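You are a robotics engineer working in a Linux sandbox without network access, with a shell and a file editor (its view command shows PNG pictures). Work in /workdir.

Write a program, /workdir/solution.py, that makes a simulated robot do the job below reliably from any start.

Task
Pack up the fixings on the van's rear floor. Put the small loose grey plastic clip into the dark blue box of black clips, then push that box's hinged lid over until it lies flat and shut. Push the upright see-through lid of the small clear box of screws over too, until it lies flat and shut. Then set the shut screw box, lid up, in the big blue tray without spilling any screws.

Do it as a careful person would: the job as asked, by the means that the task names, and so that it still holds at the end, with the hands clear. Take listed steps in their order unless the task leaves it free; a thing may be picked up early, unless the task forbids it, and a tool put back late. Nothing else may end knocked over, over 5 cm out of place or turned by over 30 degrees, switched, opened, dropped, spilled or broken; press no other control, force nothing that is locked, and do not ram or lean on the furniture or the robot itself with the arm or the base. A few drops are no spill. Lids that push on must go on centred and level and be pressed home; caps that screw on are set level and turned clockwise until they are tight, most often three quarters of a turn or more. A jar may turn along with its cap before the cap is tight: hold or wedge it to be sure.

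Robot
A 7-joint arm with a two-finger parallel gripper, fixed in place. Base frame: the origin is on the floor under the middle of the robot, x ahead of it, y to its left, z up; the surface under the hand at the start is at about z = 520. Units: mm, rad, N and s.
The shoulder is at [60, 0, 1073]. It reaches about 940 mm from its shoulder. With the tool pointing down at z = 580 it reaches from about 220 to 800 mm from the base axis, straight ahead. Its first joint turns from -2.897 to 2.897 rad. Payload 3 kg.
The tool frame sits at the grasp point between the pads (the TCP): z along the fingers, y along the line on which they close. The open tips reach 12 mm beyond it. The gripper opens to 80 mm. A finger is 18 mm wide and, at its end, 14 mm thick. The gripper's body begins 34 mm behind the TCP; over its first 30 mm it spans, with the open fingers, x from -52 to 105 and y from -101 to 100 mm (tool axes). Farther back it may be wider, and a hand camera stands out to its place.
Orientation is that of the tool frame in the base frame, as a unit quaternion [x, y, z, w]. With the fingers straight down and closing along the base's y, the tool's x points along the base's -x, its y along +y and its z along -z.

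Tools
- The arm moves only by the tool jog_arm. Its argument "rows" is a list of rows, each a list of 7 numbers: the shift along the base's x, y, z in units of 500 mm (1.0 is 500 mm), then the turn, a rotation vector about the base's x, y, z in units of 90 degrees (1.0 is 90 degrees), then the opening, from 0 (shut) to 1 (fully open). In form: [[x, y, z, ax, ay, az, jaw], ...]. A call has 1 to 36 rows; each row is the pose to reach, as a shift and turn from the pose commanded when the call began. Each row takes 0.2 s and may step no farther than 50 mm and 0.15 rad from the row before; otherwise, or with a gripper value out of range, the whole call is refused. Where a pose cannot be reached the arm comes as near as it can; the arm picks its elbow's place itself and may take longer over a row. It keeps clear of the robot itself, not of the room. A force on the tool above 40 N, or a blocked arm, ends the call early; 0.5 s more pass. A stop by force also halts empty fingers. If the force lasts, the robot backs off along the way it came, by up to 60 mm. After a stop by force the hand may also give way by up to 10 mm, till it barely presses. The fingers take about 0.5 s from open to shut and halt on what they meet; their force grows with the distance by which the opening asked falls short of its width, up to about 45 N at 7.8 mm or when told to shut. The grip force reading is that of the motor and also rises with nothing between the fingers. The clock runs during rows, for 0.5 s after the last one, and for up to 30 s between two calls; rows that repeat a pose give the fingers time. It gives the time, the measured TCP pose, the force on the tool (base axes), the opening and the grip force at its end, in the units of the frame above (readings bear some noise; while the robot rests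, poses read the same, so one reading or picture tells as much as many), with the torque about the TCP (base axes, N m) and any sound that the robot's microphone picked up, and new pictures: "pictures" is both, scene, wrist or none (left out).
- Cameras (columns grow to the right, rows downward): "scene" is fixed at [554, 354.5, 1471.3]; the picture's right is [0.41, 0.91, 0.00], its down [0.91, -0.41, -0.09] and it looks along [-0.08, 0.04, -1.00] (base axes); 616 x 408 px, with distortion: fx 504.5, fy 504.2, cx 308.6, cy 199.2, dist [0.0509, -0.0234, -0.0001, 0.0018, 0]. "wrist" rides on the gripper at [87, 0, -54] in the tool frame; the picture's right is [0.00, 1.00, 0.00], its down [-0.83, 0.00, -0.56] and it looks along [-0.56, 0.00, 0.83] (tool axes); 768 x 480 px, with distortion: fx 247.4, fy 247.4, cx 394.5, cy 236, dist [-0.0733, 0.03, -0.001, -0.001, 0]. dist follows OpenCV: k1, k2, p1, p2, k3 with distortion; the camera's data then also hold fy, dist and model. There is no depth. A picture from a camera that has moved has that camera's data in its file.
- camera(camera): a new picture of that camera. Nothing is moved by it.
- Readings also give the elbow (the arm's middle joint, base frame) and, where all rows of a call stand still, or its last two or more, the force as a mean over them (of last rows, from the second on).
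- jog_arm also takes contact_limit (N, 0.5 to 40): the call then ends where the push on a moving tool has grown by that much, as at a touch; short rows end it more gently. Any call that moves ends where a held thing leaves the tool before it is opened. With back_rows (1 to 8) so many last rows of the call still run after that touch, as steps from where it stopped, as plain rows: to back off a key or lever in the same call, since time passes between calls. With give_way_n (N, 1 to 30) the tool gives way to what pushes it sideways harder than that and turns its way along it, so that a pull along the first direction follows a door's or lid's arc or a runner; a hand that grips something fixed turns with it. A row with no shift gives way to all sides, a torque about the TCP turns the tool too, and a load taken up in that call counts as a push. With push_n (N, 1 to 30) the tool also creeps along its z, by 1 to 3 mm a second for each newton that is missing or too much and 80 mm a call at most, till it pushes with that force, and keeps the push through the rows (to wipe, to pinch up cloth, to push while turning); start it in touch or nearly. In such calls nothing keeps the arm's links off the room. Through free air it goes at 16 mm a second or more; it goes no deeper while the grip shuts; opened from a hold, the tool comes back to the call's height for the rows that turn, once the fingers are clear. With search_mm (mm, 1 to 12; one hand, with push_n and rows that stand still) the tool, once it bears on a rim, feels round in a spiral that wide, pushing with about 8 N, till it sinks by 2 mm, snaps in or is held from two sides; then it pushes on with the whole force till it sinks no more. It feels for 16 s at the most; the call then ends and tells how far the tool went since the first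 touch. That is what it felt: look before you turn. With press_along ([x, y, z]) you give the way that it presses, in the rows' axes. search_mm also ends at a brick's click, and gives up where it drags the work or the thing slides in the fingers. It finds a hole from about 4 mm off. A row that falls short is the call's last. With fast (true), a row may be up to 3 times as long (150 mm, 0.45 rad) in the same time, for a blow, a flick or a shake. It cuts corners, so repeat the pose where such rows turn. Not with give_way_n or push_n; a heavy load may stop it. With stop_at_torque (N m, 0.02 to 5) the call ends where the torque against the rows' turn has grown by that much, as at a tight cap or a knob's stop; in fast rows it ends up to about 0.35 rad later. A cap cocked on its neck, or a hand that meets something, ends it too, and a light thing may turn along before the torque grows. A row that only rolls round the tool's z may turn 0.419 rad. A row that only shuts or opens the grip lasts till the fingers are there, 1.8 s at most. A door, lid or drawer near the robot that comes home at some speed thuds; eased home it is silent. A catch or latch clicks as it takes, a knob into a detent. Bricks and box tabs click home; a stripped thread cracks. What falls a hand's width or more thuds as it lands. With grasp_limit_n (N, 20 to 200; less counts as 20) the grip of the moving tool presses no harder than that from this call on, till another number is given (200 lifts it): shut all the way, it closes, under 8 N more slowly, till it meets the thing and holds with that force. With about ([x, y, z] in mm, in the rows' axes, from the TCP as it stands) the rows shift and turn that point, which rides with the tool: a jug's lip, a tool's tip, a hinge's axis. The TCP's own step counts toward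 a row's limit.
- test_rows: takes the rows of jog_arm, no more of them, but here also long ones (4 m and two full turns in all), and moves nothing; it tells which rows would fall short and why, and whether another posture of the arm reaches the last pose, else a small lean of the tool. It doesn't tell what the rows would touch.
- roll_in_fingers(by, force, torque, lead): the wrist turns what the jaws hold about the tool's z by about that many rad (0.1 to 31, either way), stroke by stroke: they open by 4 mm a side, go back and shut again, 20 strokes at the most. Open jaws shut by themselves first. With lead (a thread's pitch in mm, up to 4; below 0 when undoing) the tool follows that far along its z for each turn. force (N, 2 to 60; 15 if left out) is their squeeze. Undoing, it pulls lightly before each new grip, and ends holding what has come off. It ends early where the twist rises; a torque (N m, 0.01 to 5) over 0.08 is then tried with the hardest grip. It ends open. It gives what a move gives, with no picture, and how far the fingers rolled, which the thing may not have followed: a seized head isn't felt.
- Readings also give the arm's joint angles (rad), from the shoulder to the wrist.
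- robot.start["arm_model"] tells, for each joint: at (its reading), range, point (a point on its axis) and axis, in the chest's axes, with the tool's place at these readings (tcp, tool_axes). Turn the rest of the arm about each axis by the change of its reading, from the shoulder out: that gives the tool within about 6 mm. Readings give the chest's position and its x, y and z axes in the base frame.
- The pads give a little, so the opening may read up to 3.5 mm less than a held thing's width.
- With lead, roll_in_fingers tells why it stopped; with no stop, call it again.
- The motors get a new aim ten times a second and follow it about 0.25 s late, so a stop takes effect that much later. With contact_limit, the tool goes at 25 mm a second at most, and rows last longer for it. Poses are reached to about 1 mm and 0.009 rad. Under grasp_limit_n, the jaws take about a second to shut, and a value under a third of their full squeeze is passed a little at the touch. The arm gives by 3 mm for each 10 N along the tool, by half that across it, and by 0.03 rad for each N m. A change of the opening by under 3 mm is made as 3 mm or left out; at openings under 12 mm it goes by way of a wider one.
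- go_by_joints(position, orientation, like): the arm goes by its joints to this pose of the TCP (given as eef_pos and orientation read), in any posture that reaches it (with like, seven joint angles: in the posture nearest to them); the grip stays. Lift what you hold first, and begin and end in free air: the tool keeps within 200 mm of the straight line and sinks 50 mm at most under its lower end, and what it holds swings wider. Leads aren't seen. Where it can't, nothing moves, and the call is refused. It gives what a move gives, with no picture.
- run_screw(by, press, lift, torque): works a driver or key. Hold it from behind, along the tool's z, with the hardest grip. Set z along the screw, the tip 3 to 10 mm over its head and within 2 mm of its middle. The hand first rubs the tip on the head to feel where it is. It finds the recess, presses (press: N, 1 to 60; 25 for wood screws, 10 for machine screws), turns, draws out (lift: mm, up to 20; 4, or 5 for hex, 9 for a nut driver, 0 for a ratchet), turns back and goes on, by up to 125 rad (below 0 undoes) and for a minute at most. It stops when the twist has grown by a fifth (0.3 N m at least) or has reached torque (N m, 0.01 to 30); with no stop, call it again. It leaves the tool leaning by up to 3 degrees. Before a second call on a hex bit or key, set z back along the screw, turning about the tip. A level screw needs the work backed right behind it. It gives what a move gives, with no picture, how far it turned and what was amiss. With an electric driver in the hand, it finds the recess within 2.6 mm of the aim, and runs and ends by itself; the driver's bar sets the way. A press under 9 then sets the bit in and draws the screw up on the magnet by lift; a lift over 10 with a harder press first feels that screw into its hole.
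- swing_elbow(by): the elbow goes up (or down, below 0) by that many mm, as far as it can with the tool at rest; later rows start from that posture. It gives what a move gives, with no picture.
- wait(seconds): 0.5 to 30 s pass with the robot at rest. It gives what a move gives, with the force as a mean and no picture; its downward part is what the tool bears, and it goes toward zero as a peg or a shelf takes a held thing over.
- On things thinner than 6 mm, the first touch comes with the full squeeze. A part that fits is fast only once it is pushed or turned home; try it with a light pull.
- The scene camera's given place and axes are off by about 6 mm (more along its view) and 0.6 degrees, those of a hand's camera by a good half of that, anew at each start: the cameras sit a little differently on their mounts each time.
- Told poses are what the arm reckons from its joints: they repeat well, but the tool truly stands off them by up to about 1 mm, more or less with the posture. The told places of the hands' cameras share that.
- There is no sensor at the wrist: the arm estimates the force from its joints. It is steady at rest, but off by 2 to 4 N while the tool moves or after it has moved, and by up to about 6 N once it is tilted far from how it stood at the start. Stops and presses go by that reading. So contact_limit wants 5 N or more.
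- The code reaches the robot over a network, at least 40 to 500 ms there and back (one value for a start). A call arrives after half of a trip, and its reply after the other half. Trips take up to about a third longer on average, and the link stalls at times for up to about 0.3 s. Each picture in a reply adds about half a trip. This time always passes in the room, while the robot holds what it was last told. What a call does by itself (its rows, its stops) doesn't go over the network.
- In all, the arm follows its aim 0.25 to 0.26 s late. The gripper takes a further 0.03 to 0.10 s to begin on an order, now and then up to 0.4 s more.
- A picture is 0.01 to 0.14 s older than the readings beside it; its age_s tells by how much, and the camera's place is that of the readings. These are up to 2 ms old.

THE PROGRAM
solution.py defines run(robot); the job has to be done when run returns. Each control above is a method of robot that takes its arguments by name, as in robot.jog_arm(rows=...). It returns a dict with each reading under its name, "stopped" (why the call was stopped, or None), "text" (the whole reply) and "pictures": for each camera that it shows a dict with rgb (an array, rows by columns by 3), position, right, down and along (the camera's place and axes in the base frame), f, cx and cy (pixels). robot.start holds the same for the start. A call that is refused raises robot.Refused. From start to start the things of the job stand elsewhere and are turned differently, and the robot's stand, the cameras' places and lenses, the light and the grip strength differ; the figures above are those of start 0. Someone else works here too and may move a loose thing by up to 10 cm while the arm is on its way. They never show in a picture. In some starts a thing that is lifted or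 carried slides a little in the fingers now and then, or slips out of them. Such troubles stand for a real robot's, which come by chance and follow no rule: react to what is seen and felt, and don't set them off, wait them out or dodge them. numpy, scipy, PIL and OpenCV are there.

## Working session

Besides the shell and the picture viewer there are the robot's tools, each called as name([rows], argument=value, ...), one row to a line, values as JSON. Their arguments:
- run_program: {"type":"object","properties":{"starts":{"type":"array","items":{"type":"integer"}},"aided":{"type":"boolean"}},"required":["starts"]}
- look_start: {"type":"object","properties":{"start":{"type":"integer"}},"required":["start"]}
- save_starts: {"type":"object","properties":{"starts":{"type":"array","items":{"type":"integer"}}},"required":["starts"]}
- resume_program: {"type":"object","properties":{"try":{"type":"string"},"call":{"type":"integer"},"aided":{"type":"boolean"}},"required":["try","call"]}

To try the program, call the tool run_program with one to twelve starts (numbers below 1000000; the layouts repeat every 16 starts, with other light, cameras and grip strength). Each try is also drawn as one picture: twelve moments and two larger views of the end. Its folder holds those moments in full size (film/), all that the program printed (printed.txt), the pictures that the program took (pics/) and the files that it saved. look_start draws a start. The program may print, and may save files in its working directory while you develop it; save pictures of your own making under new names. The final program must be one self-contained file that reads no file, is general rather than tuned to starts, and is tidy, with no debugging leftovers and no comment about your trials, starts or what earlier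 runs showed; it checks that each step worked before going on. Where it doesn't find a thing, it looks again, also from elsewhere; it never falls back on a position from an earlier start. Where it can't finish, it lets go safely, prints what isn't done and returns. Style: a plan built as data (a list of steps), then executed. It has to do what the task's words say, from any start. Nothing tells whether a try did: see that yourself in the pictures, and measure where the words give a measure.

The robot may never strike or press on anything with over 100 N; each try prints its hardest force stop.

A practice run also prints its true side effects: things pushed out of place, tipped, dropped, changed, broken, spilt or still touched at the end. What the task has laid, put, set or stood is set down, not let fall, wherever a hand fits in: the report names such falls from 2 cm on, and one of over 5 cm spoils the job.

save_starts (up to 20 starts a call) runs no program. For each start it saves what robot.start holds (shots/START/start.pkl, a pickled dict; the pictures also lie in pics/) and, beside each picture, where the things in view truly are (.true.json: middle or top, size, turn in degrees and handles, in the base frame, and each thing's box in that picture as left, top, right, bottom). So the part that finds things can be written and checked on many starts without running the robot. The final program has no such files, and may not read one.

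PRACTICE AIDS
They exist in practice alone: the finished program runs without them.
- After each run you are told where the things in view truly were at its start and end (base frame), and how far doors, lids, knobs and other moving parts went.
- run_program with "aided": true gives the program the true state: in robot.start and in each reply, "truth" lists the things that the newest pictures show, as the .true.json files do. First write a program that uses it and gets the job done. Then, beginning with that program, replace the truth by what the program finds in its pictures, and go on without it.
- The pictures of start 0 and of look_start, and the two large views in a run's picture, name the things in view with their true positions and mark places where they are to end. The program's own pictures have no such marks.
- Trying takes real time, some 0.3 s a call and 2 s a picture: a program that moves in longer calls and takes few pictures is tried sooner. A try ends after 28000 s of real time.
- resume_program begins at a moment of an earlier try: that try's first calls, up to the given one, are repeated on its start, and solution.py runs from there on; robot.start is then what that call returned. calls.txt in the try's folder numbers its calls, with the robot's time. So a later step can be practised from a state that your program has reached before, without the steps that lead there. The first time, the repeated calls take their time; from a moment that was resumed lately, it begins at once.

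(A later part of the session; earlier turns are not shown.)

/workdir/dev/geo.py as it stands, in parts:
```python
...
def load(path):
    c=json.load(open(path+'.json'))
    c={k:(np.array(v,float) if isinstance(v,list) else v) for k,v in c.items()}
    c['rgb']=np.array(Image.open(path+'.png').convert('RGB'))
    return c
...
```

```bash
cd /workdir/dev; cat p4_sight.py; cat fake.py; cat t_reach.py; cat t_tmp.py; cat dbg.py
```

```text
# ---------------------------------------------------------------- finding the things

LID_SHUT = 8.0    # a lid seen under this angle lies on its box

# How far a guess at a state may be off, for a thing that stands level and for one that may lean.
LEVEL_SPREAD, FREE_SPREAD = [20, 20, 0, 12, 0, 0, 20], [20, 20, 15, 12, 20, 20, 8]


def is_sound(found, share=0.6):
    return found.tried >= 24 and found.fitting >= share * found.tried and -10 < found.state[LID] < 160


def adopt(thing, fits):
    """Give the thing the state of the best sound fit; returns whether there was one."""
    fits = list(filter(is_sound, fits))
    if fits:
        thing.state = max(fits, key=lambda found: 2 * found.fitting - found.tried).state
    return bool(fits)


class Scene:
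    """What is known of the things' places, and the looking that keeps it true."""

    def __init__(self, arm):
        self.arm, self.mount = arm, np.zeros(6)
        self.tray, self.clip = make_tray(), make_clip()
        self.clip_box, self.screw_box = self.boxes = make_clip_box(), make_screw_box()
        self.inside_before = None

    def solids(self, *but):
        """All that stands in the hand's way, but for these things."""
        boxes = [box for box in self.boxes if box not in but and box.state is not None]
        return self.tray.walls(9) + [solid for box in boxes for solid in (box.body(), box.lid())]

    def solids_round_clip(self):
        """No finger may come down in the tray unless the clip lies there."""
        return self.solids() + ([] if self.tray.holds(self.clip.state[:3]) else [self.tray.body()])

    def ground(self, place):
        """The height of what a thing stands on at this place."""
        return FLOOR + 3 * self.tray.holds(place)

    def look(self, camera='wrist'):
        arm = self.arm
        picture = arm.robot.camera(camera=camera)['pictures'][camera]
        if camera == 'scene':
            return View(picture)
        return View(picture, self.mount, arm.width if arm.is_holding() else arm.opening)

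    def look_pose(self, target, yaw, back, z):
        """The pose, drawn in to the arm's reach, in which the camera stands back from target."""
        opening = SHUT if self.arm.is_holding() else WIDE
        q = pose([*(target + (CAMERA_PLACE[0] - back) * heading(yaw))[:2], z], yaw, opening=opening)
        while -np.inf < self.arm.reach_margin(q) < 6 and np.hypot(*q[:2]) > 400:
            q[:2] *= 0.99
        return q

    def sight_gap(self, target, camera, but=()):
        """How near the line of sight comes to anything."""
        return distance(np.linspace(target, camera, 100), self.solids(*but))

    def views_of(self, target, yaw, back, but=()):
        """Views of target from one side after another: near ones first, then wider ones."""
        sides = (0, 70, -70, 140, -140)
        near = [self.look_pose(target, yaw + side, back, SAFE_Z + 5) for side in sides]
        near.sort(key=lambda q: self.sight_gap(target + 8 * UP, from_tool(CAMERA_PLACE, q), but) < 4)
        wide = [self.look_pose(target, yaw + side, 170, SAFE_Z + 65) for side in (*sides, 180)]
        for q in near + wide:
            if self.arm.reach_margin(q) > 0 and self.arm.can_follow(self.arm.route(q)):
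                self.arm.travel(q)
                yield self.look()

    def guess_tray(self):
        """The tray's rough state, from the start pose or from poses turned and drawn back from it."""
        start = self.arm.pose
        for back, turn in ((0, 0), (0, 80), (80, -70), (120, 160)):
            self.arm.travel(pose(start[:3] - back * heading(bearing(start)), start[YAW] + turn))
            for camera in ('scene', 'wrist'):
                states = guesses(self.tray, self.look(camera), range(0, 180, 10), (0,))
                if states:
                    yield states[0]

    def find_tray(self):
        """Fit the tray from two sides, which also tells how the camera sits on its mount."""
        for state in self.guess_tray():
            views = []
            for side in (150, 0):
                self.arm.travel(self.look_pose(state[:3], bearing(state) + side, 87, FLOOR + 270))
                views.append(self.look())
                for guess in guesses(self.tray, views[-1], range(0, 180, 10), (0,))[:1]:
                    state = fit(self.tray, guess, views[-1:], [30, 30, 0, 8, 0, 0, 0]).state
            found = fit(self.tray, state, views, [30, 30, 0, 5, 0, 0, 0], fit_mount=True)
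            if found.fitting > max(200, 0.75 * found.tried):
                self.tray.state, self.mount = found.state, found.mount
                return
        raise Setback('the tray was not found')

    def clear_view(self, thing, view):
        """The view without what could be taken for this thing, or could hide it."""
        if thing is self.clip:
            return view.without(self.solids())
        if thing is self.clip_box:
            return view.without([self.tray.body()])
        return view.without([] if self.clip_box.state is None else [self.clip_box.body(), self.clip_box.lid()])

    def fit_level(self, thing, guess, view):
        z = FLOOR if thing is self.tray else self.ground(guess[:3])
        return fit(thing, np.r_[guess[:2], z, guess[YAW], 0, 0, guess[LID]], [view], LEVEL_SPREAD)

    def search(self, thing, view, afresh=False):
        """Find a box or the tray in the view, where it was or anywhere else; returns whether it was found."""
        view = self.clear_view(thing, view)
        fits = [] if thing.state is None else [self.fit_level(thing, thing.state, view)]
        if afresh or not fits or not is_sound(fits[0], 0.72):
            yaws = range(0, 360, 15) if thing.state is None else thing.state[YAW] + np.arange(-75, 76, 15)
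            lids = thing.lid_angles if afresh or thing.state is None else [thing.state[LID]]
            fits += [self.fit_level(thing, guess, view) for guess in guesses(thing, view, yaws, lids)[:4]]
        return adopt(thing, fits)

    def update(self, view, but=None):
        """Note where the view shows the tray and the boxes, if it shows enough of them."""
        for thing, least in ((self.clip_box, 0.7), (self.screw_box, 0.7), (self.tray, 0.2)):
            if thing is not but and thing.state is not None and view.share_shown(thing) > least:
                self.search(thing, view)

    def measure_leaning(self, box):
        """Fit the box to views from three sides, free to lean on something; returns whether it was found."""
        views, starts = [], [box.state]
        for side in (0, 50, -50, 180):
            q = self.look_pose(box.state[:3], box.state[YAW] + 90 + side, 140, SAFE_Z)
            if self.arm.reach_margin(q) > 0 and self.arm.can_follow(self.arm.route(q)) and len(views) < 3:
                self.arm.travel(q)
                views.append(self.clear_view(box, self.look()))
                starts += guesses(box, views[-1], range(0, 360, 15), box.lid_angles, FLOOR + 10)[:2]
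        if not adopt(box, [fit(box, start, views, FREE_SPREAD) for start in starts] if len(views) > 1 else []):
            return False
        if np.hypot(*box.state[4:6]) < 6:
            box.state[[2, 4, 5]] = self.ground(box.state[:3]), 0, 0
        return True

    def spot_clip(self, view, centre, radius):
        """Find the clip on the floor or in the tray round centre; returns whether it was found."""
        centre = np.r_[centre[:2], FLOOR + 3]
        found = find_clip(self.clear_view(self.clip, view), centre, radius)
        if not found:
            specks = find_specks(view.without([self.screw_box.body(), self.screw_box.lid()]), centre, min(radius, 150))
            found = next((speck for speck in specks if self.sight_gap(speck[0], view.place) > 0.5), None)
        if found:
            place, ground = found[0], self.ground(found[0])
            self.clip.state = np.r_[view.cast(view.project(place), ground + 3)[:2], ground, found[1], 0, 0, 0]
        return bool(found)

    def look_into_box(self):
        """The view from over the clip box, and how light and colourless each 1 mm cell of its inside is."""
        box = self.clip_box
        for _ in range(3):
            before = box.state.copy()
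            self.arm.travel(self.look_pose(box.state[:3], box.state[YAW] + 90, 20, SAFE_Z))
            view = self.look()
            self.update(view)
            if box.moved_from(before) < 5:
                break
        mouth = view.silhouette([box.to_base(corners((-46, 46), (-41, 41), (box.size[2],)))]) & view.usable
        grey = np.where(mouth, view.rgb.min(axis=2) / view.light + 0.015, np.nan)
        return view, view.from_above([grey], box.to_base(8 * UP), 45, box.state[YAW])[0][0][5:-5]

    def sign_of_clip(self, inside):
        """How much lighter than before the lightest small patch in the clip box has become (as a logarithm)."""
        gain = np.nan_to_num(np.log(inside / maximum_filter(self.inside_before, 3)))
        return gaussian_filter(gain - median_filter(gain, (9, 33)), 2, mode='constant').max()

    def seek_body(self, thing):
        if thing.state is None:
            target, yaw = self.tray.state[:3] + 150 * heading(bearing(self.tray.state)), bearing(self.tray.state)
        else:
            target, yaw = thing.state[:3], self.arm.pose[YAW] if thing is self.tray else thing.state[YAW] + 90
        for number, view in enumerate(self.views_of(target, yaw, 90, but=[thing])):
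            found = self.search(thing, view, afresh=True)
            self.update(view, but=thing)
            if thing is self.screw_box and thing.state is not None:
                on_rim = distance(thing.skin(), self.tray.walls(5)) < 3
                if on_rim if found else number % 3 == 1:
                    found = self.measure_leaning(thing)
            if found:
                return True
        return False

    def seek_clip(self):
        known = self.clip.state is not None
        target = self.clip.state[:3] if known else np.mean([box.state[:3] for box in self.boxes], axis=0)
        for view in self.views_of(target, self.arm.pose[YAW], 50):
            self.update(view)
            if self.spot_clip(view, target, 130) or self.spot_clip(view, target, 280):
                return True
        return False

    def locate(self, thing):
        """Look for the thing from above, from as many sides as it takes."""
        if not (self.seek_clip() if thing is self.clip else self.seek_body(thing)):
            raise Setback(f'the {thing.name} was not found')

    def spot(self, thing):
        """Look from where the hand hovers; returns whether the thing shows near its place."""
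        view = self.look()
        if thing is self.clip:
            return self.spot_clip(view, thing.state[:3], 110)
        view = self.clear_view(thing, view)
        if thing is self.clip_box:
            return outline_contrast(thing, view) > 0.72
        return adopt(thing, [fit(thing, thing.state, [view], LEVEL_SPREAD)])
from lib import *
import time
np.set_printoptions(precision=1,suppress=True,linewidth=200)
class FR:
    start={'chest position':[0,0,1073],'grip_width':80,'ft_force':[0,0,0],'orientation':[0,1,0,0],'eef_pos':[413,147,812]}
    def test_rows(s,rows): return {'text':'every row is in reach'}
def world(name):
    job=Job(FR()); sc=job.scene
    st=lambda x,y,yaw,lid=0: np.array([x,y,520,yaw,0,0,lid],float)
    if name=='B':
        sc.clip.state,sc.clip_box.state,sc.screw_box.state,sc.tray.state=st(773,0,0),st(720,-120,-90,110),st(803,132,-33,90),st(610,140,-90)
    else:
        d=dict(A=0,C=35.4,D=70.7)[name]
        sc.clip.state,sc.clip_box.state,sc.screw_box.state,sc.tray.state=st(617+d,476-d,45),st(665+d,354-d,-45,110),st(545+d,590-d,12,90),st(403+d,460-d,-45)
    job.arm.pose=pose([*sc.clip.state[:2],700],bearing(sc.clip.state))
    return job
if __name__=='__main__':
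    for n in 'ABCD':
        job=world(n); sc=job.scene; t0=time.time()
        o=job.from_above(clip_grasps(sc,[]),sc.solids()); q=o.path[0]
        print(n,round(o.cost,1),q,'askew',abs((q[3]-sc.clip.state[3])%180-90),round(time.time()-t0,1))
from lib import *
import pickle
from scipy.optimize import minimize
np.set_printoptions(precision=2,suppress=True)
m=pickle.load(open('/workdir/shots/0/start.pkl','rb'))['arm_model']
P,A,q0=np.array(m['point']),np.array(m['axis']),np.array(m['at']); A/=np.linalg.norm(A,axis=1)[:,None]
def fk(q):
    R=np.array(m['tool_axes']).T; p=np.array(m['tcp'],float)
    for i in range(6,-1,-1):
        T=Rotation.from_rotvec(A[i]*(q[i]-q0[i])).as_matrix(); p=P[i]+T@(p-P[i]); R=T@R
    return p+[0,0,1073],R
hand=np.vstack([corners(*zip(*b)) for b in BODY_BLOCKS]+[corners(*zip(*b)) for b in finger_blocks(80)])
rng=np.random.default_rng(0)
for name,pt,zmax in (('outer tip corner',[9.5,54,12.3],524),('outer tip corner',[-9.5,54,12.3],524),('outer tip corner z526',[9.5,54,12.3],526),('inner tip corner',[9.5,40,12.3],524),('tip end middle',[0,47,12.3],526),('body corner',[21,101,-34],524),('camera',[106,15,-47],524)):
    best=None
    for k in range(40):
        x=np.array([0,1.7,0,.5,0,2,0])+rng.normal(0,1,7)*[0,.1,.5,.2,1,.5,2]
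        W=lambda q:(lambda p,R:(p+R@pt,hand@R.T+p))(*fk(q))
        r=minimize(lambda q:-np.hypot(*(W(q)[0][:2]-[60,0]))/100,x,bounds=m['range'],method='SLSQP',
            constraints=[{'type':'ineq','fun':lambda q:(lambda a,h:np.r_[zmax-a[2],h[:,2]-520]/100)(*W(q))}])
        if r.success and (best is None or r.fun<best.fun): best=r
    p,R=fk(best.x); print(name,round(-best.fun*100,1),best.x,'lean',np.degrees(np.arccos(-R[2,2])).round(0))
from data import *
from fake import *
ims=[]
for run,n,k in (('024_start2','C',-1),('024_start2','C',2),('022_start17','B',-1)):
    fs=sorted(glob.glob(f'/workdir/runs/{run}/pics/*_wrist.png')); sc=world(n).scene
    v=View(load(fs[k][:-4])); yaw=sc.clip_box.state[3]; c=sc.clip.state[:3]+60*heading(yaw)+40*heading(yaw+90)
    (im,),g=v.from_above([v.camera['rgb']],c,280,yaw); im=np.ascontiguousarray((255*(np.clip(im,0,255)/255)**.6).astype(np.uint8)[::-1])
    for t in range(-200,341,100):
        cv2.line(im,(t-60+280,0),(t-60+280,560),(255,255,0),1); cv2.putText(im,str(t),(t+222,555),0,.4,(255,0,0))
        cv2.line(im,(0,280-(t-40)),(560,280-(t-40)),(255,255,0),1); cv2.putText(im,str(t),(0,318-t),0,.4,(255,0,0))
    ims.append(im)
mont(ims,3,.9)


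# ---- development wrapper
import time as _time
_run = run
def run(robot):
    np.set_printoptions(precision=1, suppress=True, linewidth=200)
    log = open('log.txt', 'w'); T = {}
    def say(*a):
        print(*a, file=log); log.flush()
    globals()['say'] = say
    def truth(r):
        for t in r.get('truth', []) or []:
            n = t['name']
            if n in ('curtain clip', 'clip box', 'screw box') or ('tray' in n and 'centre' in t):
                new = (t['centre'], t['yaw'], t['tilt'])
            elif n.endswith('lid'): new = t['now']
            else: continue
            if n not in T or (abs(T[n] - new) > .5 if n.endswith('lid') else np.linalg.norm(np.subtract(T[n][0], new[0])) > 1.5 or abs(T[n][2] - new[2]) > 1):
                say('      TRUTH', n, new)
                T[n] = new
    truth(robot.start)
    class R:
        start = robot.start; Refused = robot.Refused; n = 0
        def __getattr__(s, name):
            def call(**kw):
                r = getattr(robot, name)(**kw); R.n += 1
                if name == 'jog_arm':
                    say(f"  {R.n} t{r['clock']:.0f} jog{len(kw['rows'])}", {k[:7]: v for k, v in kw.items() if k != 'rows'} or '', np.array(r['eef_pos']), 'F', np.array(r['ft_force']), 'w', r['grip_width'], (r['stopped'] or '').replace('the force on the tool changed by as much as was asked','TOUCH').split('; the commanded')[0][:150], r.get('heard') or '')
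                elif name == 'test_rows':
                    if 'every row is in reach' not in r['text']: say(f'  {R.n} test', r['text'][:200])
                else: say(f'  {R.n} {name}', kw)
                truth(r)
                return r
            return call
    def wrapm(cls, name, show):
        f = getattr(cls, name)
        def g(*a, **k):
            t0 = _time.process_time(); r = f(*a, **k); say('   ', name, show(a, r), f'({_time.process_time() - t0:.1f}s)'); return r
        setattr(cls, name, g)
    wrapm(Scene, 'search', lambda a, r: (a[1].name, r, a[1].state))
    wrapm(Scene, 'spot', lambda a, r: (a[1].name, r, a[1].state))
    wrapm(Scene, 'measure_leaning', lambda a, r: (a[1].name, r, a[1].state))
    wrapm(Scene, 'spot_clip', lambda a, r: (r, a[0].clip.state))
    wrapm(Scene, 'sign_of_clip', lambda a, r: round(float(r), 2))
    _fs = find_specks
    def fs(*a):
        r = _fs(*a); say('    speck', r); return r
    globals()['find_specks'] = fs
    wrapm(Scene, 'find_tray', lambda a, r: (a[0].tray.state, a[0].mount))
    G = globals(); _choose = G['choose']; _print = print
    def choose2(arm, options, gap_of, leg):
        t0 = _time.process_time(); o = _choose(arm, options, gap_of, leg)
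        say('    choose', getattr(options, '__name__', ''), None if o is None else (round(o.cost, 1), o.path[0], round(gap_of(o), 1), round(min(arm.reach_margin(q) for q in o.path), 1)), f'({_time.process_time() - t0:.1f}s)')
        return o
    G['choose'] = choose2
    def print2(*a, **k):
        if 'file' in k: return _print(*a, **k)
        say('##', *a)
        if not str(a[0]).startswith('Done'): _print(*a)
    G['print'] = print2
    _run(R())
```

```bash
cd /workdir/dev; cat p2_vision.py; cat t_mov.py; cat t_map.py; cat x_drop.py; cat rep.py seg.py
```

```text
# ---------------------------------------------------------------- pictures

WOOD = np.array([1.36, 1.0, 0.66])


def square(size):
    return np.ones((size, size), np.uint8)


class View:
    """A picture with its camera. mount: shift and turn by which the camera sits off its told place."""

    def __init__(self, picture, mount=np.zeros(6), opening=None):
        self.camera = picture
        self.set_mount(mount)
        self.rgb = cv2.GaussianBlur(picture['rgb'].astype(np.float32), (0, 0), 0.7)
        self.usable = np.ones(self.rgb.shape[:2], bool)
        if opening is not None:
            self.hide_hand(opening)
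        self.light = self.balance_on_wood()
        r, g, b = np.moveaxis(self.rgb, 2, 0)
        self.warmth = (r - b) / (r + b + 6)
        self.contrast = {'blue': b - r, 'yellow': g - b, 'white': self.rgb.min(axis=2)}
        self.masks = {'blue': (self.warmth < -0.15) & (b > 1.2 * g),
                      'yellow': (g - b > 0.45 * (g + b)) & (g > 0.68 * r) & (r > 0.9 * g) & (g > 0.5 * self.light),
                      'white': (np.abs(self.warmth - 0.04) < 0.13) & (b > min(1.1 * self.light, 170))}

    def set_mount(self, mount):
        told = np.column_stack([self.camera['right'], self.camera['down'], self.camera['along']])
        self.mount = mount
        self.axes = told @ Rotation.from_rotvec(mount[3:], degrees=True).as_matrix()
        self.place = self.camera['position'] + told @ mount[:3]

    def hide_hand(self, opening):
        hand = np.zeros(self.usable.shape, np.uint8)
        for low, high in finger_blocks(opening):
            pixels = self.pixels((corners(*zip(low, high)) - CAMERA_PLACE) @ CAMERA_AXES)
            cv2.fillConvexPoly(hand, cv2.convexHull(pixels.astype(np.int32)), 1)
        hand[int(0.86 * len(hand)):] = 1
        self.usable = cv2.dilate(hand, square(21)) == 0

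    def balance_on_wood(self):
        """Take the colour cast out of the picture; returns how bright the wooden floor is."""
        r, g, b = np.moveaxis(self.rgb, 2, 0)
        wood = self.usable & (r > 1.35 * b) & (r < 3.2 * b) & (g > 1.15 * b) & (r > 1.12 * g) & (g > 40)
        if wood.mean() < 0.03:
            return float(np.percentile(g, 70))
        light = float(np.median(g[wood]))
        gain = WOOD / np.median(self.rgb[wood] / g[wood, None], axis=0)
        self.rgb *= np.clip(gain, 0.85, 1.18).astype(np.float32)
        return light

    def without(self, solids):
        """This view, with the places where the solids show counted as unseen."""
        view = copy.copy(self)
        view.usable = self.usable & ~self.silhouette([solid_corners(solid) for solid in solids], grow=3)
        return view

    def local(self, points):
        return (points - self.place) @ self.axes

    def pixels(self, local):
        camera = self.camera
        x, y = np.moveaxis(np.clip(local[..., :2] / np.maximum(local[..., 2:], 1.0), -2.5, 2.5), -1, 0)
        k1, k2, p1, p2, k3 = camera.get('dist', np.zeros(5))
        r2 = x * x + y * y
        bulge = 1 + r2 * (k1 + r2 * (k2 + r2 * k3))
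        u = x * bulge + 2 * p1 * x * y + p2 * (r2 + 2 * x * x)
        v = y * bulge + 2 * p2 * x * y + p1 * (r2 + 2 * y * y)
        pixels = np.stack([camera['f'] * u + camera['cx'], camera.get('fy', camera['f']) * v + camera['cy']], -1)
        return np.where((local[..., 2:] > 1.0) & (r2[..., None] < 4.5), pixels, -1000.0)

    def project(self, points):
        return self.pixels(self.local(points))

    def cast(self, pixel, z):
        """Where the ray through this pixel meets the level z."""
        camera = self.camera
        lens = np.array([[camera['f'], 0, camera['cx']], [0, camera.get('fy', camera['f']), camera['cy']], [0, 0, 1]])
        flat = cv2.undistortPoints(np.array([[pixel]], float), lens, np.asarray(camera.get('dist', np.zeros(5)), float))
        ray = self.axes @ [*flat[0, 0], 1.0]
        return self.place + ray * (z - self.place[2]) / min(ray[2], -0.05)

    def sample(self, image, pixels):
        return map_coordinates(image.astype(np.float32, copy=False), [pixels[..., 1], pixels[..., 0]], order=1)

    def from_above(self, images, centre, radius, yaw=0.0):
        """The images as seen on a level square of 1 mm cells round centre, and the cells' points."""
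        steps = np.arange(-radius, radius + 1.0)
        grid = np.dstack([*np.meshgrid(steps, steps), np.zeros((len(steps),) * 2)]) @ turned(yaw).T + centre
        pixels = self.project(grid).astype(np.float32)
        return [cv2.remap(image.astype(np.float32), pixels, None, cv2.INTER_LINEAR) for image in images], grid

    def hull(self, points):
        """The indices of the points that lie on their outline in this view, in order."""
        local = self.local(points)
        flat = local[:, :2] / np.maximum(local[:, 2:], 1.0)
        return cv2.convexHull(flat.astype(np.float32), returnPoints=False)[:, 0]

    def silhouette(self, bodies, grow=0):
        mask = np.zeros(self.usable.shape, np.uint8)
        for points in bodies:
            ring = self.local(points[self.hull(points)])
            rim = np.linspace(ring, np.roll(ring, -1, 0), 4, endpoint=False, axis=1).reshape(-1, 3)
            rim[:, 2] = np.maximum(rim[:, 2], np.linalg.norm(rim[:, :2], axis=1) / 2.1 + 1.1)
            cv2.fillPoly(mask, [np.round(self.pixels(rim) * 8).astype(np.int32)], 1, shift=3)
        return (cv2.dilate(mask, square(2 * grow + 1)) if grow else mask) > 0

    def faces(self, thing, part, state):
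        """Whether the camera is on a side from which the part shows."""
        axes, origin = thing.frame(part.on_lid, state)
        sight = (self.place - origin) @ axes - part.points.mean(axis=0)
        return not part.faces or max(np.dot(part.faces, sight)) > 0.15 * np.linalg.norm(sight)

    def share_shown(self, thing):
        """How many of the corners of the thing's parts are in the picture (0 to 1)."""
        points = np.vstack([thing.to_base(part.points, part.on_lid) for part in thing.parts])
        return self.sample(self.usable, self.project(points)).mean()

    def shows_labels(self, thing, state):
        """Whether the picture has the colours of the thing's labels where that state puts them."""
        hits = [self.masks[part.colour][self.silhouette([thing.to_base(part.points, part.on_lid, state)]) & self.usable]
                for part in thing.parts if part.faces and self.faces(thing, part, state)]
        return sum(map(np.count_nonzero, hits)) >= 0.3 * sum(map(len, hits))

    def patches(self, colour):
        """The larger patches of that colour, each as a mask with its holes filled."""
        mask = (self.masks[colour] & self.usable).astype(np.uint8)
        mask = cv2.morphologyEx(cv2.morphologyEx(mask, cv2.MORPH_OPEN, square(2)), cv2.MORPH_CLOSE, square(7))
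        outlines = cv2.findContours(mask, cv2.RETR_EXTERNAL, cv2.CHAIN_APPROX_SIMPLE)[0]
        return [cv2.fillPoly(np.zeros_like(mask), [outline], 1) > 0
                for outline in sorted(outlines, key=cv2.contourArea)[::-1][:8] if cv2.contourArea(outline) > 40]


def middle_of(mask):
    moments = cv2.moments(mask.view(np.uint8), binaryImage=True)
    return np.array([moments['m10'], moments['m01']]) / max(moments['m00'], 1)


Marks = namedtuple('Marks', 'view part points pixels normals tried')
Fit = namedtuple('Fit', 'state mount fitting tried')


def outline_marks(view, thing, state, part, search):
    """Where the picture shows the part's outline, within search pixels of where it is expected."""
    placed = thing.to_base(part.points, part.on_lid, state)
    if view.local(placed)[:, 2].min() < 5 or not view.faces(thing, part, state):
        return None
    ring = part.points[view.hull(placed)]
    points, ahead = [], []
    for a, b in zip(ring, np.roll(ring, -1, 0)):
        length = np.linalg.norm(b - a)
        along = np.arange(2.5, length - 2.4, 4.0)[:, None]
        points.append(a + (b - a) * along / length)
        ahead.append(a + (b - a) * (along + 0.5) / length)
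    points, ahead = np.vstack(points), np.vstack(ahead)
    pixels = view.project(thing.to_base(points, part.on_lid, state))
    way = view.project(thing.to_base(ahead, part.on_lid, state)) - pixels
    normals = way[:, ::-1] * [1, -1] / np.maximum(np.linalg.norm(way, axis=1, keepdims=True), 1e-9)

    alike = [thing.to_base(other.points, other.on_lid, state)
             for other in thing.parts if other is not part and other.colour == part.colour]
    offsets = np.arange(-search - 2, search + 2.1, 0.5)
    lines = pixels[:, None] + normals[:, None] * offsets[:, None]
    shown = view.sample(view.usable, lines).min(axis=1) > 0.99
    shown &= view.sample(view.silhouette(alike), pixels + 2 * normals) < 0.01
    if shown.sum() < 6:
        return None
    points, pixels, normals, lines = points[shown], pixels[shown], normals[shown], lines[shown]

    profile = view.sample(view.contrast[part.colour], lines)
    drop = sum(profile[:, 4 - k:-4 - k] - profile[:, 4 + k:len(offsets) - 4 + k] for k in (1, 2, 3)) / 3
    rows, best = np.arange(len(drop)), np.clip(drop.argmax(axis=1), 1, drop.shape[1] - 2)
    before, peak, after = (drop[rows, best + k] for k in (-1, 0, 1))
    shift = offsets[best + 4] + 0.25 * (before - after) / np.minimum(before - 2 * peak + after, -1e-6)
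    found = (peak >= np.maximum(before, after)) & (peak > max(7.0, 0.2 * np.percentile(peak, 80)))
    if part.colour == 'blue':
        warmth = view.sample(view.warmth, lines)
        found &= (warmth[rows, best] < 0.1) & (warmth[rows, best + 8] > warmth[rows, best] + 0.1)
    return Marks(view, part, points[found], (pixels + normals * shift[:, None])[found], normals[found], len(rows))


def fit(thing, guess, views, spread, fit_mount=False):
    """Fit the thing's outlines to the views; spread says how far each number of the guess may be off."""
    spread = np.r_[spread, np.array([4, 4, 4, 0.5, 0.5, 0.5]) * fit_mount]
    prior = np.r_[guess, views[0].mount]
    free = spread > 0

    def unpack(scaled):
        values = prior.copy()
        values[free] += scaled * spread[free]
        for view in views if fit_mount else ():
            view.set_mount(values[7:])
        return values[:7], values[7:]

    def misfit(scaled):
        state = unpack(scaled)[0]
        return np.concatenate([((marks.view.project(thing.to_base(marks.points, marks.part.on_lid, state))
                                 - marks.pixels) * marks.normals).sum(axis=1) for marks in found])

    scaled = np.zeros(free.sum())
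    for search in (16, 10, 6, 3, 3):
        state = unpack(scaled)[0]
        found = [outline_marks(view, thing, state, part, search) for view in views for part in thing.parts]
        found = [marks for marks in found if marks]
        if not found:
            return Fit(*unpack(scaled), 0, 0)
        scaled = least_squares(lambda s: np.r_[misfit(s), 0.7 * s], scaled,
                               loss='cauchy', f_scale=search / 4, max_nfev=12).x
    state, mount = unpack(scaled)
    fitting = (np.abs(misfit(scaled)) < 1.5).sum() * any(view.shows_labels(thing, state) for view in views)
    return Fit(state, mount, fitting, sum(marks.tried for marks in found))


def guesses(thing, view, yaws, lid_angles, z=FLOOR):
    """The states in which the thing covers the view's patches of its colours best, best first."""
    colours = sorted({part.colour for part in thing.parts})

    def shape(state, colour):
        bodies = [thing.to_base(part.points, part.on_lid, state)
                  for part in thing.parts if part.colour == colour and view.faces(thing, part, state)]
        return view.silhouette(bodies) & view.usable

    def laid_on(pixel, colour, yaw, lid):
        state = np.array([0, 0, z, yaw, 0, 0, lid], float)
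        middle = np.mean([thing.to_base(part.points.mean(axis=0), part.on_lid, state)
                          for part in thing.parts if part.colour == colour], axis=0)
        target = view.cast(pixel, middle[2])
        state[:2] = (target - middle)[:2]
        covered = shape(state, colour)
        if covered.any():
            state[:2] += (target - view.cast(middle_of(covered), middle[2]))[:2]
        return state

    scored = []
    for colour in colours:
        for patch in view.patches(colour):
            pixel, area = middle_of(patch), np.count_nonzero(patch)
            spot = view.cast(pixel, z + thing.size[2])
            expected = np.prod(thing.size[:2]) * (view.camera['f'] / view.local(spot)[2]) ** 2
            if np.hypot(*spot[:2]) > 1000 or not 0.02 * expected < area < 4 * expected:
                continue
            for yaw, lid in product(yaws, lid_angles):
                state = laid_on(pixel, colour, yaw, lid)
                covered = shape(state, colour)
                score = np.count_nonzero(covered & patch) / np.count_nonzero(covered | patch)
                if score > 0.35:
                    others = [(shape(state, other), view.masks[other]) for other in colours if other != colour]
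                    score += sum(np.count_nonzero(a & b) / (np.count_nonzero(a) + 10) for a, b in others)
                    scored.append((score, state))
    return [state for _, state in sorted(scored, key=lambda item: -item[0])]


def outline_contrast(thing, view):
    """How much more wood the view shows just outside the thing's outline than just inside it (-1 to 1)."""
    shape = view.silhouette([thing.to_base(part.points, part.on_lid) for part in thing.parts]).view(np.uint8)
    bands = [(shrink(shape, square(9)) != shrink(shape, square(41))) & view.usable for shrink in (cv2.dilate, cv2.erode)]
    outside, inside = (np.count_nonzero(view.warmth[band] > 0.12) / (np.count_nonzero(band) + 1) for band in bands)
    return outside - inside


def find_clip(view, centre, radius):
    """The place and yaw round centre at which the view shows the clip lying flat, if it does."""
    (warmth, green, seen), grid = view.from_above([view.warmth, view.rgb[..., 1], view.usable], centre, radius + 20)
    seen = (seen > 0.99).astype(np.float32)
    around = cv2.blur(green * seen, (41, 41)) / np.maximum(cv2.blur(seen, (41, 41)), 1e-3)
    grey = np.clip((0.25 - np.abs(warmth - 0.02)) / 0.13, 0, 1) * np.clip((green / (around + 1) - 0.35) / 0.2, 0, 1)
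    x, y = np.meshgrid(np.arange(-19.0, 20), np.arange(-19.0, 20))
    near = np.linalg.norm(grid - centre, axis=2) <= radius

    def mean_over(shape, least):
        weights = (shape / shape.sum()).astype(np.float32)
        share = cv2.filter2D(seen, -1, weights)
        return np.where(share > least, cv2.filter2D(grey * seen, -1, weights) / np.maximum(share, least), np.nan)

    def match(yaw):
        c, s, _ = heading(yaw)
        inside = clip_covers(c * x + s * y, c * y - s * x)
        away = cv2.distanceTransform((~inside).astype(np.uint8), cv2.DIST_L2, 5)
        score = np.nan_to_num(mean_over(inside, 0.75) - mean_over((away > 1.5) & (away < 5.5), 0.4)) * near
        best = np.unravel_index(score.argmax(), score.shape)
        return score[best], yaw, grid[best]

    rough = max((match(yaw) for yaw in range(0, 360, 15)), key=lambda found: found[0])[1]
    score, yaw, place = max((match(rough + change) for change in range(-9, 10, 3)), key=lambda found: found[0])
    return (place, yaw) if score > 0.6 else None


def find_specks(view, centre, radius):
    """The places and yaws of grey specks on the wood that could be the clip, on edge or half hidden."""
    blue = cv2.dilate((view.warmth < -0.22).view(np.uint8), square(3)) > 0
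    images = [(np.abs(view.warmth - 0.02) < 0.17) & ~blue, view.warmth > 0.2, view.rgb[..., 1], view.usable]
    (grey, wood, green, seen), grid = view.from_above(images, centre, radius + 30)
    grey = cv2.morphologyEx((grey > 0.5).view(np.uint8), cv2.MORPH_OPEN, square(3))
    count, labels = cv2.connectedComponents(cv2.dilate(grey, square(5)))
    specks = []
    for halo in (labels == label for label in range(1, count)):
        speck, around = halo & (grey > 0), (cv2.dilate(halo.view(np.uint8), square(5)) > 0) & ~halo
        if 25 < speck.sum() < 450 and seen[around].mean() > 0.6 and wood[around].mean() > 0.35:
            place = grid[speck].mean(axis=0)
            way = np.linalg.svd(grid[speck] - place, full_matrices=False)[2][0]
            is_hole = np.percentile(green[speck], 75) < 0.55 * np.median(green[around])
            if np.ptp(grid[speck] @ way) < 36 and np.linalg.norm(place - centre) < radius and not is_hole:
                specks.append((place, bearing(way)))
    return sorted(specks, key=lambda speck: np.linalg.norm(speck[0] - centre))


import glob,re,numpy as np
for d in sorted(glob.glob('/workdir/runs/0*_start*')):
    try: L=open(d+'/log.txt').read().split('\n')
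    except FileNotFoundError: continue
    P={}
    for l in L:
        if 'grasp_l' in l: break
        m=re.search(r'TRUTH (.*?) (\(.*\))$',l)
        if m: P.setdefault(m.group(1),[]).append(eval(m.group(2)))
    out=[]
    for n,p in P.items():
        a,b=np.array(p[0][0]),np.array(p[-1][0])
        if np.linalg.norm(a-b)>8:
            r=a[:2]-[60,0]; u=r/np.linalg.norm(r); dd=(b-a)[:2]
            out.append(f"{n} {a[:2]}->{b[:2]} out {dd@u:.0f} side {u[0]*dd[1]-u[1]*dd[0]:.0f} radial {np.linalg.norm(b[:2]-[60,0]):.0f} dyaw {p[-1][1]-p[0][1]}")
    print(d[14:],*out)
from fake import *
import sys
from multiprocessing import Pool
def one(a):
    n,dx,dy=a
    job=world(n); sc=job.scene; cb=sc.clip_box
    p=sc.clip.state[:3]+dx*heading(cb.state[3])+dy*heading(cb.state[3]+90)
    rng=np.random.default_rng(abs(dx*1000+dy)); sc.clip.state[:3]=p; sc.clip.state[3]+=rng.uniform(0,360)
    pts=sc.clip.to_base(corners((-12,0,12),(-6,6),(3,)))
    if distance(pts,sc.solids())<0.5: return '#',0
    sc.clip.state[2]=sc.ground(p); t=time.time()
    o=job.from_above(clip_grasps(sc,[]),sc.solids_round_clip())
    if o: return '.' if o.cost<5 else 'o' if o.cost<9 else 'O',time.time()-t
    o=job.from_above(clip_drags(sc),sc.solids_round_clip())
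    return 'X' if o is None else 'd',time.time()-t
if __name__=='__main__':
    xs=range(-100,101,14); ys=range(100,-61,-15)
    with Pool(2) as P:
        R={n:np.array(P.map(one,[(n,x,y) for y in ys for x in xs])).reshape(len(ys),-1,2) for n in 'ABD'}
    for i,y in enumerate(ys): print(f'{y:5d}','   '.join(' '.join(R[n][i,:,0]) for n in R))
    print(max(R[n][...,1].astype(float).max() for n in R))

_carry = Job.carry
_budget = dict(DROPS)
def _dropping(self, goal):
    arm, name = self.arm, self.hold.thing.name
    if _budget[name] <= 0: return _carry(self, goal)
    _budget[name] -= 1
    rng = np.random.default_rng(int(abs(arm.pose[:3].sum()) * 1000) + int(abs(self.scene.mount.sum()) * 1e4))
    go = arm.go
    def cut(*path, **k):
        del arm.go
        poses = along([arm.pose, *path], 15, 7.4); f = rng.uniform(*RANGE[name]); poses = poses[:1 + int(f * len(poses))]
        mid = poses[-1]
        go(*poses, **k)
        arm.gripping = False
        arm.move(*[opened(mid, min(WIDE, arm.width + 15))] * 3)
        raise Setback(f'practice drop at {f:.2f}')
    arm.go = cut
    _carry(self, goal)
Job.carry = _dropping
import sys,glob,re
for d in sorted(glob.glob(f'/workdir/runs/{sys.argv[1]}_start*'),key=lambda d:int(d.split('start')[1])):
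    try: L=open(d+'/log.txt').read().split('\n')
    except FileNotFoundError: continue
    done=sum(l.startswith('## Done') for l in L); t=[re.search(r' t(\d+) ',l) for l in L]; t=[m.group(1) for m in t if m]
    F=[]
    for i,l in enumerate(L):
        if l.endswith('click'):
            p=[x for x in L[:i] if ' jog' in x][-1]; F.append(re.search(r'F \[(.*?)\]',p).group(1).split()[-1])
    w=[re.search(r' w (\S+)',l).group(1) for l in L if 'grasp_l' in l]
    print(d.split('/')[-1],'done',done,'t',t[-1],'clickF',F,'w',w,'tests failed',sum(' test ' in l for l in L))
    for l in L:
        if l.startswith('##') and not l.startswith('## Done'): print('     ',l[:210])
import sys,re
d,a,b=sys.argv[1:4]; L=open(f'/workdir/runs/{d}/log.txt').read().replace('np.float64','').split('\n'); on=False
for l in L:
    if not on and re.search(a,l): on=True
    elif on and re.search(b,l): print(l[:100]); break
    if on and not re.search(r"camera \{|search \('[\w ]+', False",l): print(re.sub(r' +',' ',l.replace('array','').replace('stopped in ',''))[:150])
```

```bash
cd /workdir/runs; sed -n 1,24p 024_start2/calls.txt | cut -c1-140; python ../dev/seg.py 024_start2 'Done: find' 'Setback' | head -50; cat ../shots/0/pics/*wrist.true.json | python -c "
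import json,sys
d=json.load(sys.stdin)
for t in (d if isinstance(d,list) else d.get('things',d)):
    print({k:v for k,v in t.items() if k!='box'})
" | cut -c1-260 | head -40
```

```text
1 0.2 s camera
2 5.7 s jog_arm
3 7.8 s jog_arm
4 8.2 s camera
5 13.7 s jog_arm
6 14.1 s camera
7 14.8 s camera
8 18.6 s jog_arm
9 19.0 s camera
10 19.6 s test_rows
11 21.7 s jog_arm
12 22.1 s camera
13 25.1 s test_rows
14 26.8 s test_rows
15 30.6 s jog_arm
16 31.0 s camera
17 36.2 s jog_arm
18 39.3 s jog_arm
19 39.6 s camera
20 40.4 s test_rows
21 42.2 s jog_arm
22 42.6 s camera
23 47.6 s jog_arm
24 49.6 s jog_arm
## Done: find the tray and the boxes
 11 t22 jog6 [666.4 462.2 700.6] F [ 1.4 -0.2 -0.7] w 80.1 
 search ('clip box', True, ([701.2, 317.7, 520. , 315.2, 0. , 0. , 109.9])) (0.3s)
 search ('screw box', True, ([580.4, 553.7, 520. , 12.3, 0. , 0. , 90. ])) (0.0s)
 search ('tray', True, ([438.6, 422.7, 520. , 135.2, 0. , 0. , 0. ])) (0.0s)
 spot_clip (True, ([653.4, 439.5, 520. , 45. , 0. , 0. , 0. ])) (0.7s)
 choose clip_grasps ((3.5), ([654.6, 439.1, 534. , -15. , 11.6, -3.1, 51.5]), (7.9), (1.5)) (1.4s)
 choose clip_grasps ((3.5), ([654.6, 439.1, 534. , -15. , 11.6, -3.1, 51.5]), (7.9), (1.5)) (1.4s)
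 15 t31 jog14 [654. 439.1 573.3] F [1.3 1.7 0. ] w 51.0 
 TRUTH curtain clip ([711.0, 446.0, 523.0], -51.0, 0)
 TRUTH curtain clip ([741.0, 449.0, 523.0], -47.0, 0)
 spot_clip (True, ([740.4, 445.5, 520. , 33. , 0. , 0. , 0. ])) (0.6s)
 spot ('clip', True, ([740.4, 445.5, 520. , 33. , 0. , 0. , 0. ])) (0.7s)
 choose clip_grasps None (1.7s)
## Setback at "put the clip into the clip box": the hand cannot get at the clip
{'name': 'curtain clip', 'centre': [617.0, 476.0, 523.0], 'size': [14.0, 26.0, 6.0], 'yaw': -45.0, 'tilt': 0, 'foot_top_z': [520.0, 526.0]}
{'name': 'clip box', 'centre': [665.0, 354.0, 543.0], 'size': [100.0, 90.0, 46.0], 'yaw': -45.0, 'tilt': 0, 'foot_top_z': [520.0, 566.0]}
{'name': 'clip box lid', 'centre': [710.0, 399.0, 612.0], 'handles': [[721.0, 409.0, 655.0]], 'moves': 'turns', 'axis': [-0.71, 0.71, 0.0], 'pivot': [697.0, 386.0, 567.0], 'now': 110.0, 'shut_open': [0.0, 110.0]}
{'name': 'screw box lid', 'centre': [538.0, 624.0, 585.0], 'handles': [[538.0, 625.0, 618.0]], 'moves': 'turns', 'axis': [-0.98, -0.21, 0.0], 'pivot': [538.0, 624.0, 551.0], 'now': 90.0, 'shut_open': [0.0, 150.0]}
{'name': 'screw box', 'centre': [545.0, 590.0, 535.0], 'size': [104.0, 66.0, 30.0], 'yaw': 12.0, 'tilt': 0, 'foot_top_z': [520.0, 550.0]}
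{'name': 'bonded parts tray', 'top': [403.0, 460.0, 523.0], 'size': [280.0, 180.0], 'yaw': -45.0}
{'name': 'insulating tape', 'centre': [679.0, 170.0, 529.0], 'size': [54.0, 51.0, 19.0], 'yaw': -45.0, 'tilt': 0, 'foot_top_z': [520.0, 539.0]}
{'name': 'trim clip', 'centre': [627.0, 355.0, 534.0], 'size': [18.0, 18.0, 20.0], 'yaw': -45.0, 'tilt': 0, 'foot_top_z': [524.0, 544.0]}
{'name': 'trim clip', 'centre': [646.0, 335.0, 534.0], 'size': [18.0, 18.0, 20.0], 'yaw': -45.0, 'tilt': 0, 'foot_top_z': [524.0, 544.0]}
{'name': 'trim clip', 'centre': [667.0, 316.0, 534.0], 'size': [18.0, 18.0, 20.0], 'yaw': -45.0, 'tilt': 0, 'foot_top_z': [524.0, 544.0]}
{'name': 'bonded parts tray', 'centre': [403.0, 460.0, 535.0], 'size': [300.0, 200.0, 30.0], 'yaw': -45.0, 'tilt': 0, 'foot_top_z': [520.0, 550.0]}
{'name': 'trim clip', 'centre': [646.0, 372.0, 534.0], 'size': [18.0, 18.0, 20.0], 'yaw': -45.0, 'tilt': 0, 'foot_top_z': [524.0, 544.0]}
{'name': 'trim clip', 'centre': [663.0, 356.0, 534.0], 'size': [18.0, 18.0, 20.0], 'yaw': -45.0, 'tilt': 0, 'foot_top_z': [524.0, 544.0]}
{'name': 'trim clip', 'centre': [684.0, 336.0, 534.0], 'size': [18.0, 18.0, 20.0], 'yaw': -45.0, 'tilt': 0, 'foot_top_z': [524.0, 544.0]}
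{'name': 'trim clip', 'centre': [662.0, 391.0, 534.0], 'size': [18.0, 18.0, 20.0], 'yaw': -45.0, 'tilt': 0, 'foot_top_z': [524.0, 544.0]}
{'name': 'trim clip', 'centre': [684.0, 369.0, 534.0], 'size': [18.0, 18.0, 20.0], 'yaw': -45.0, 'tilt': 0, 'foot_top_z': [524.0, 544.0]}
```

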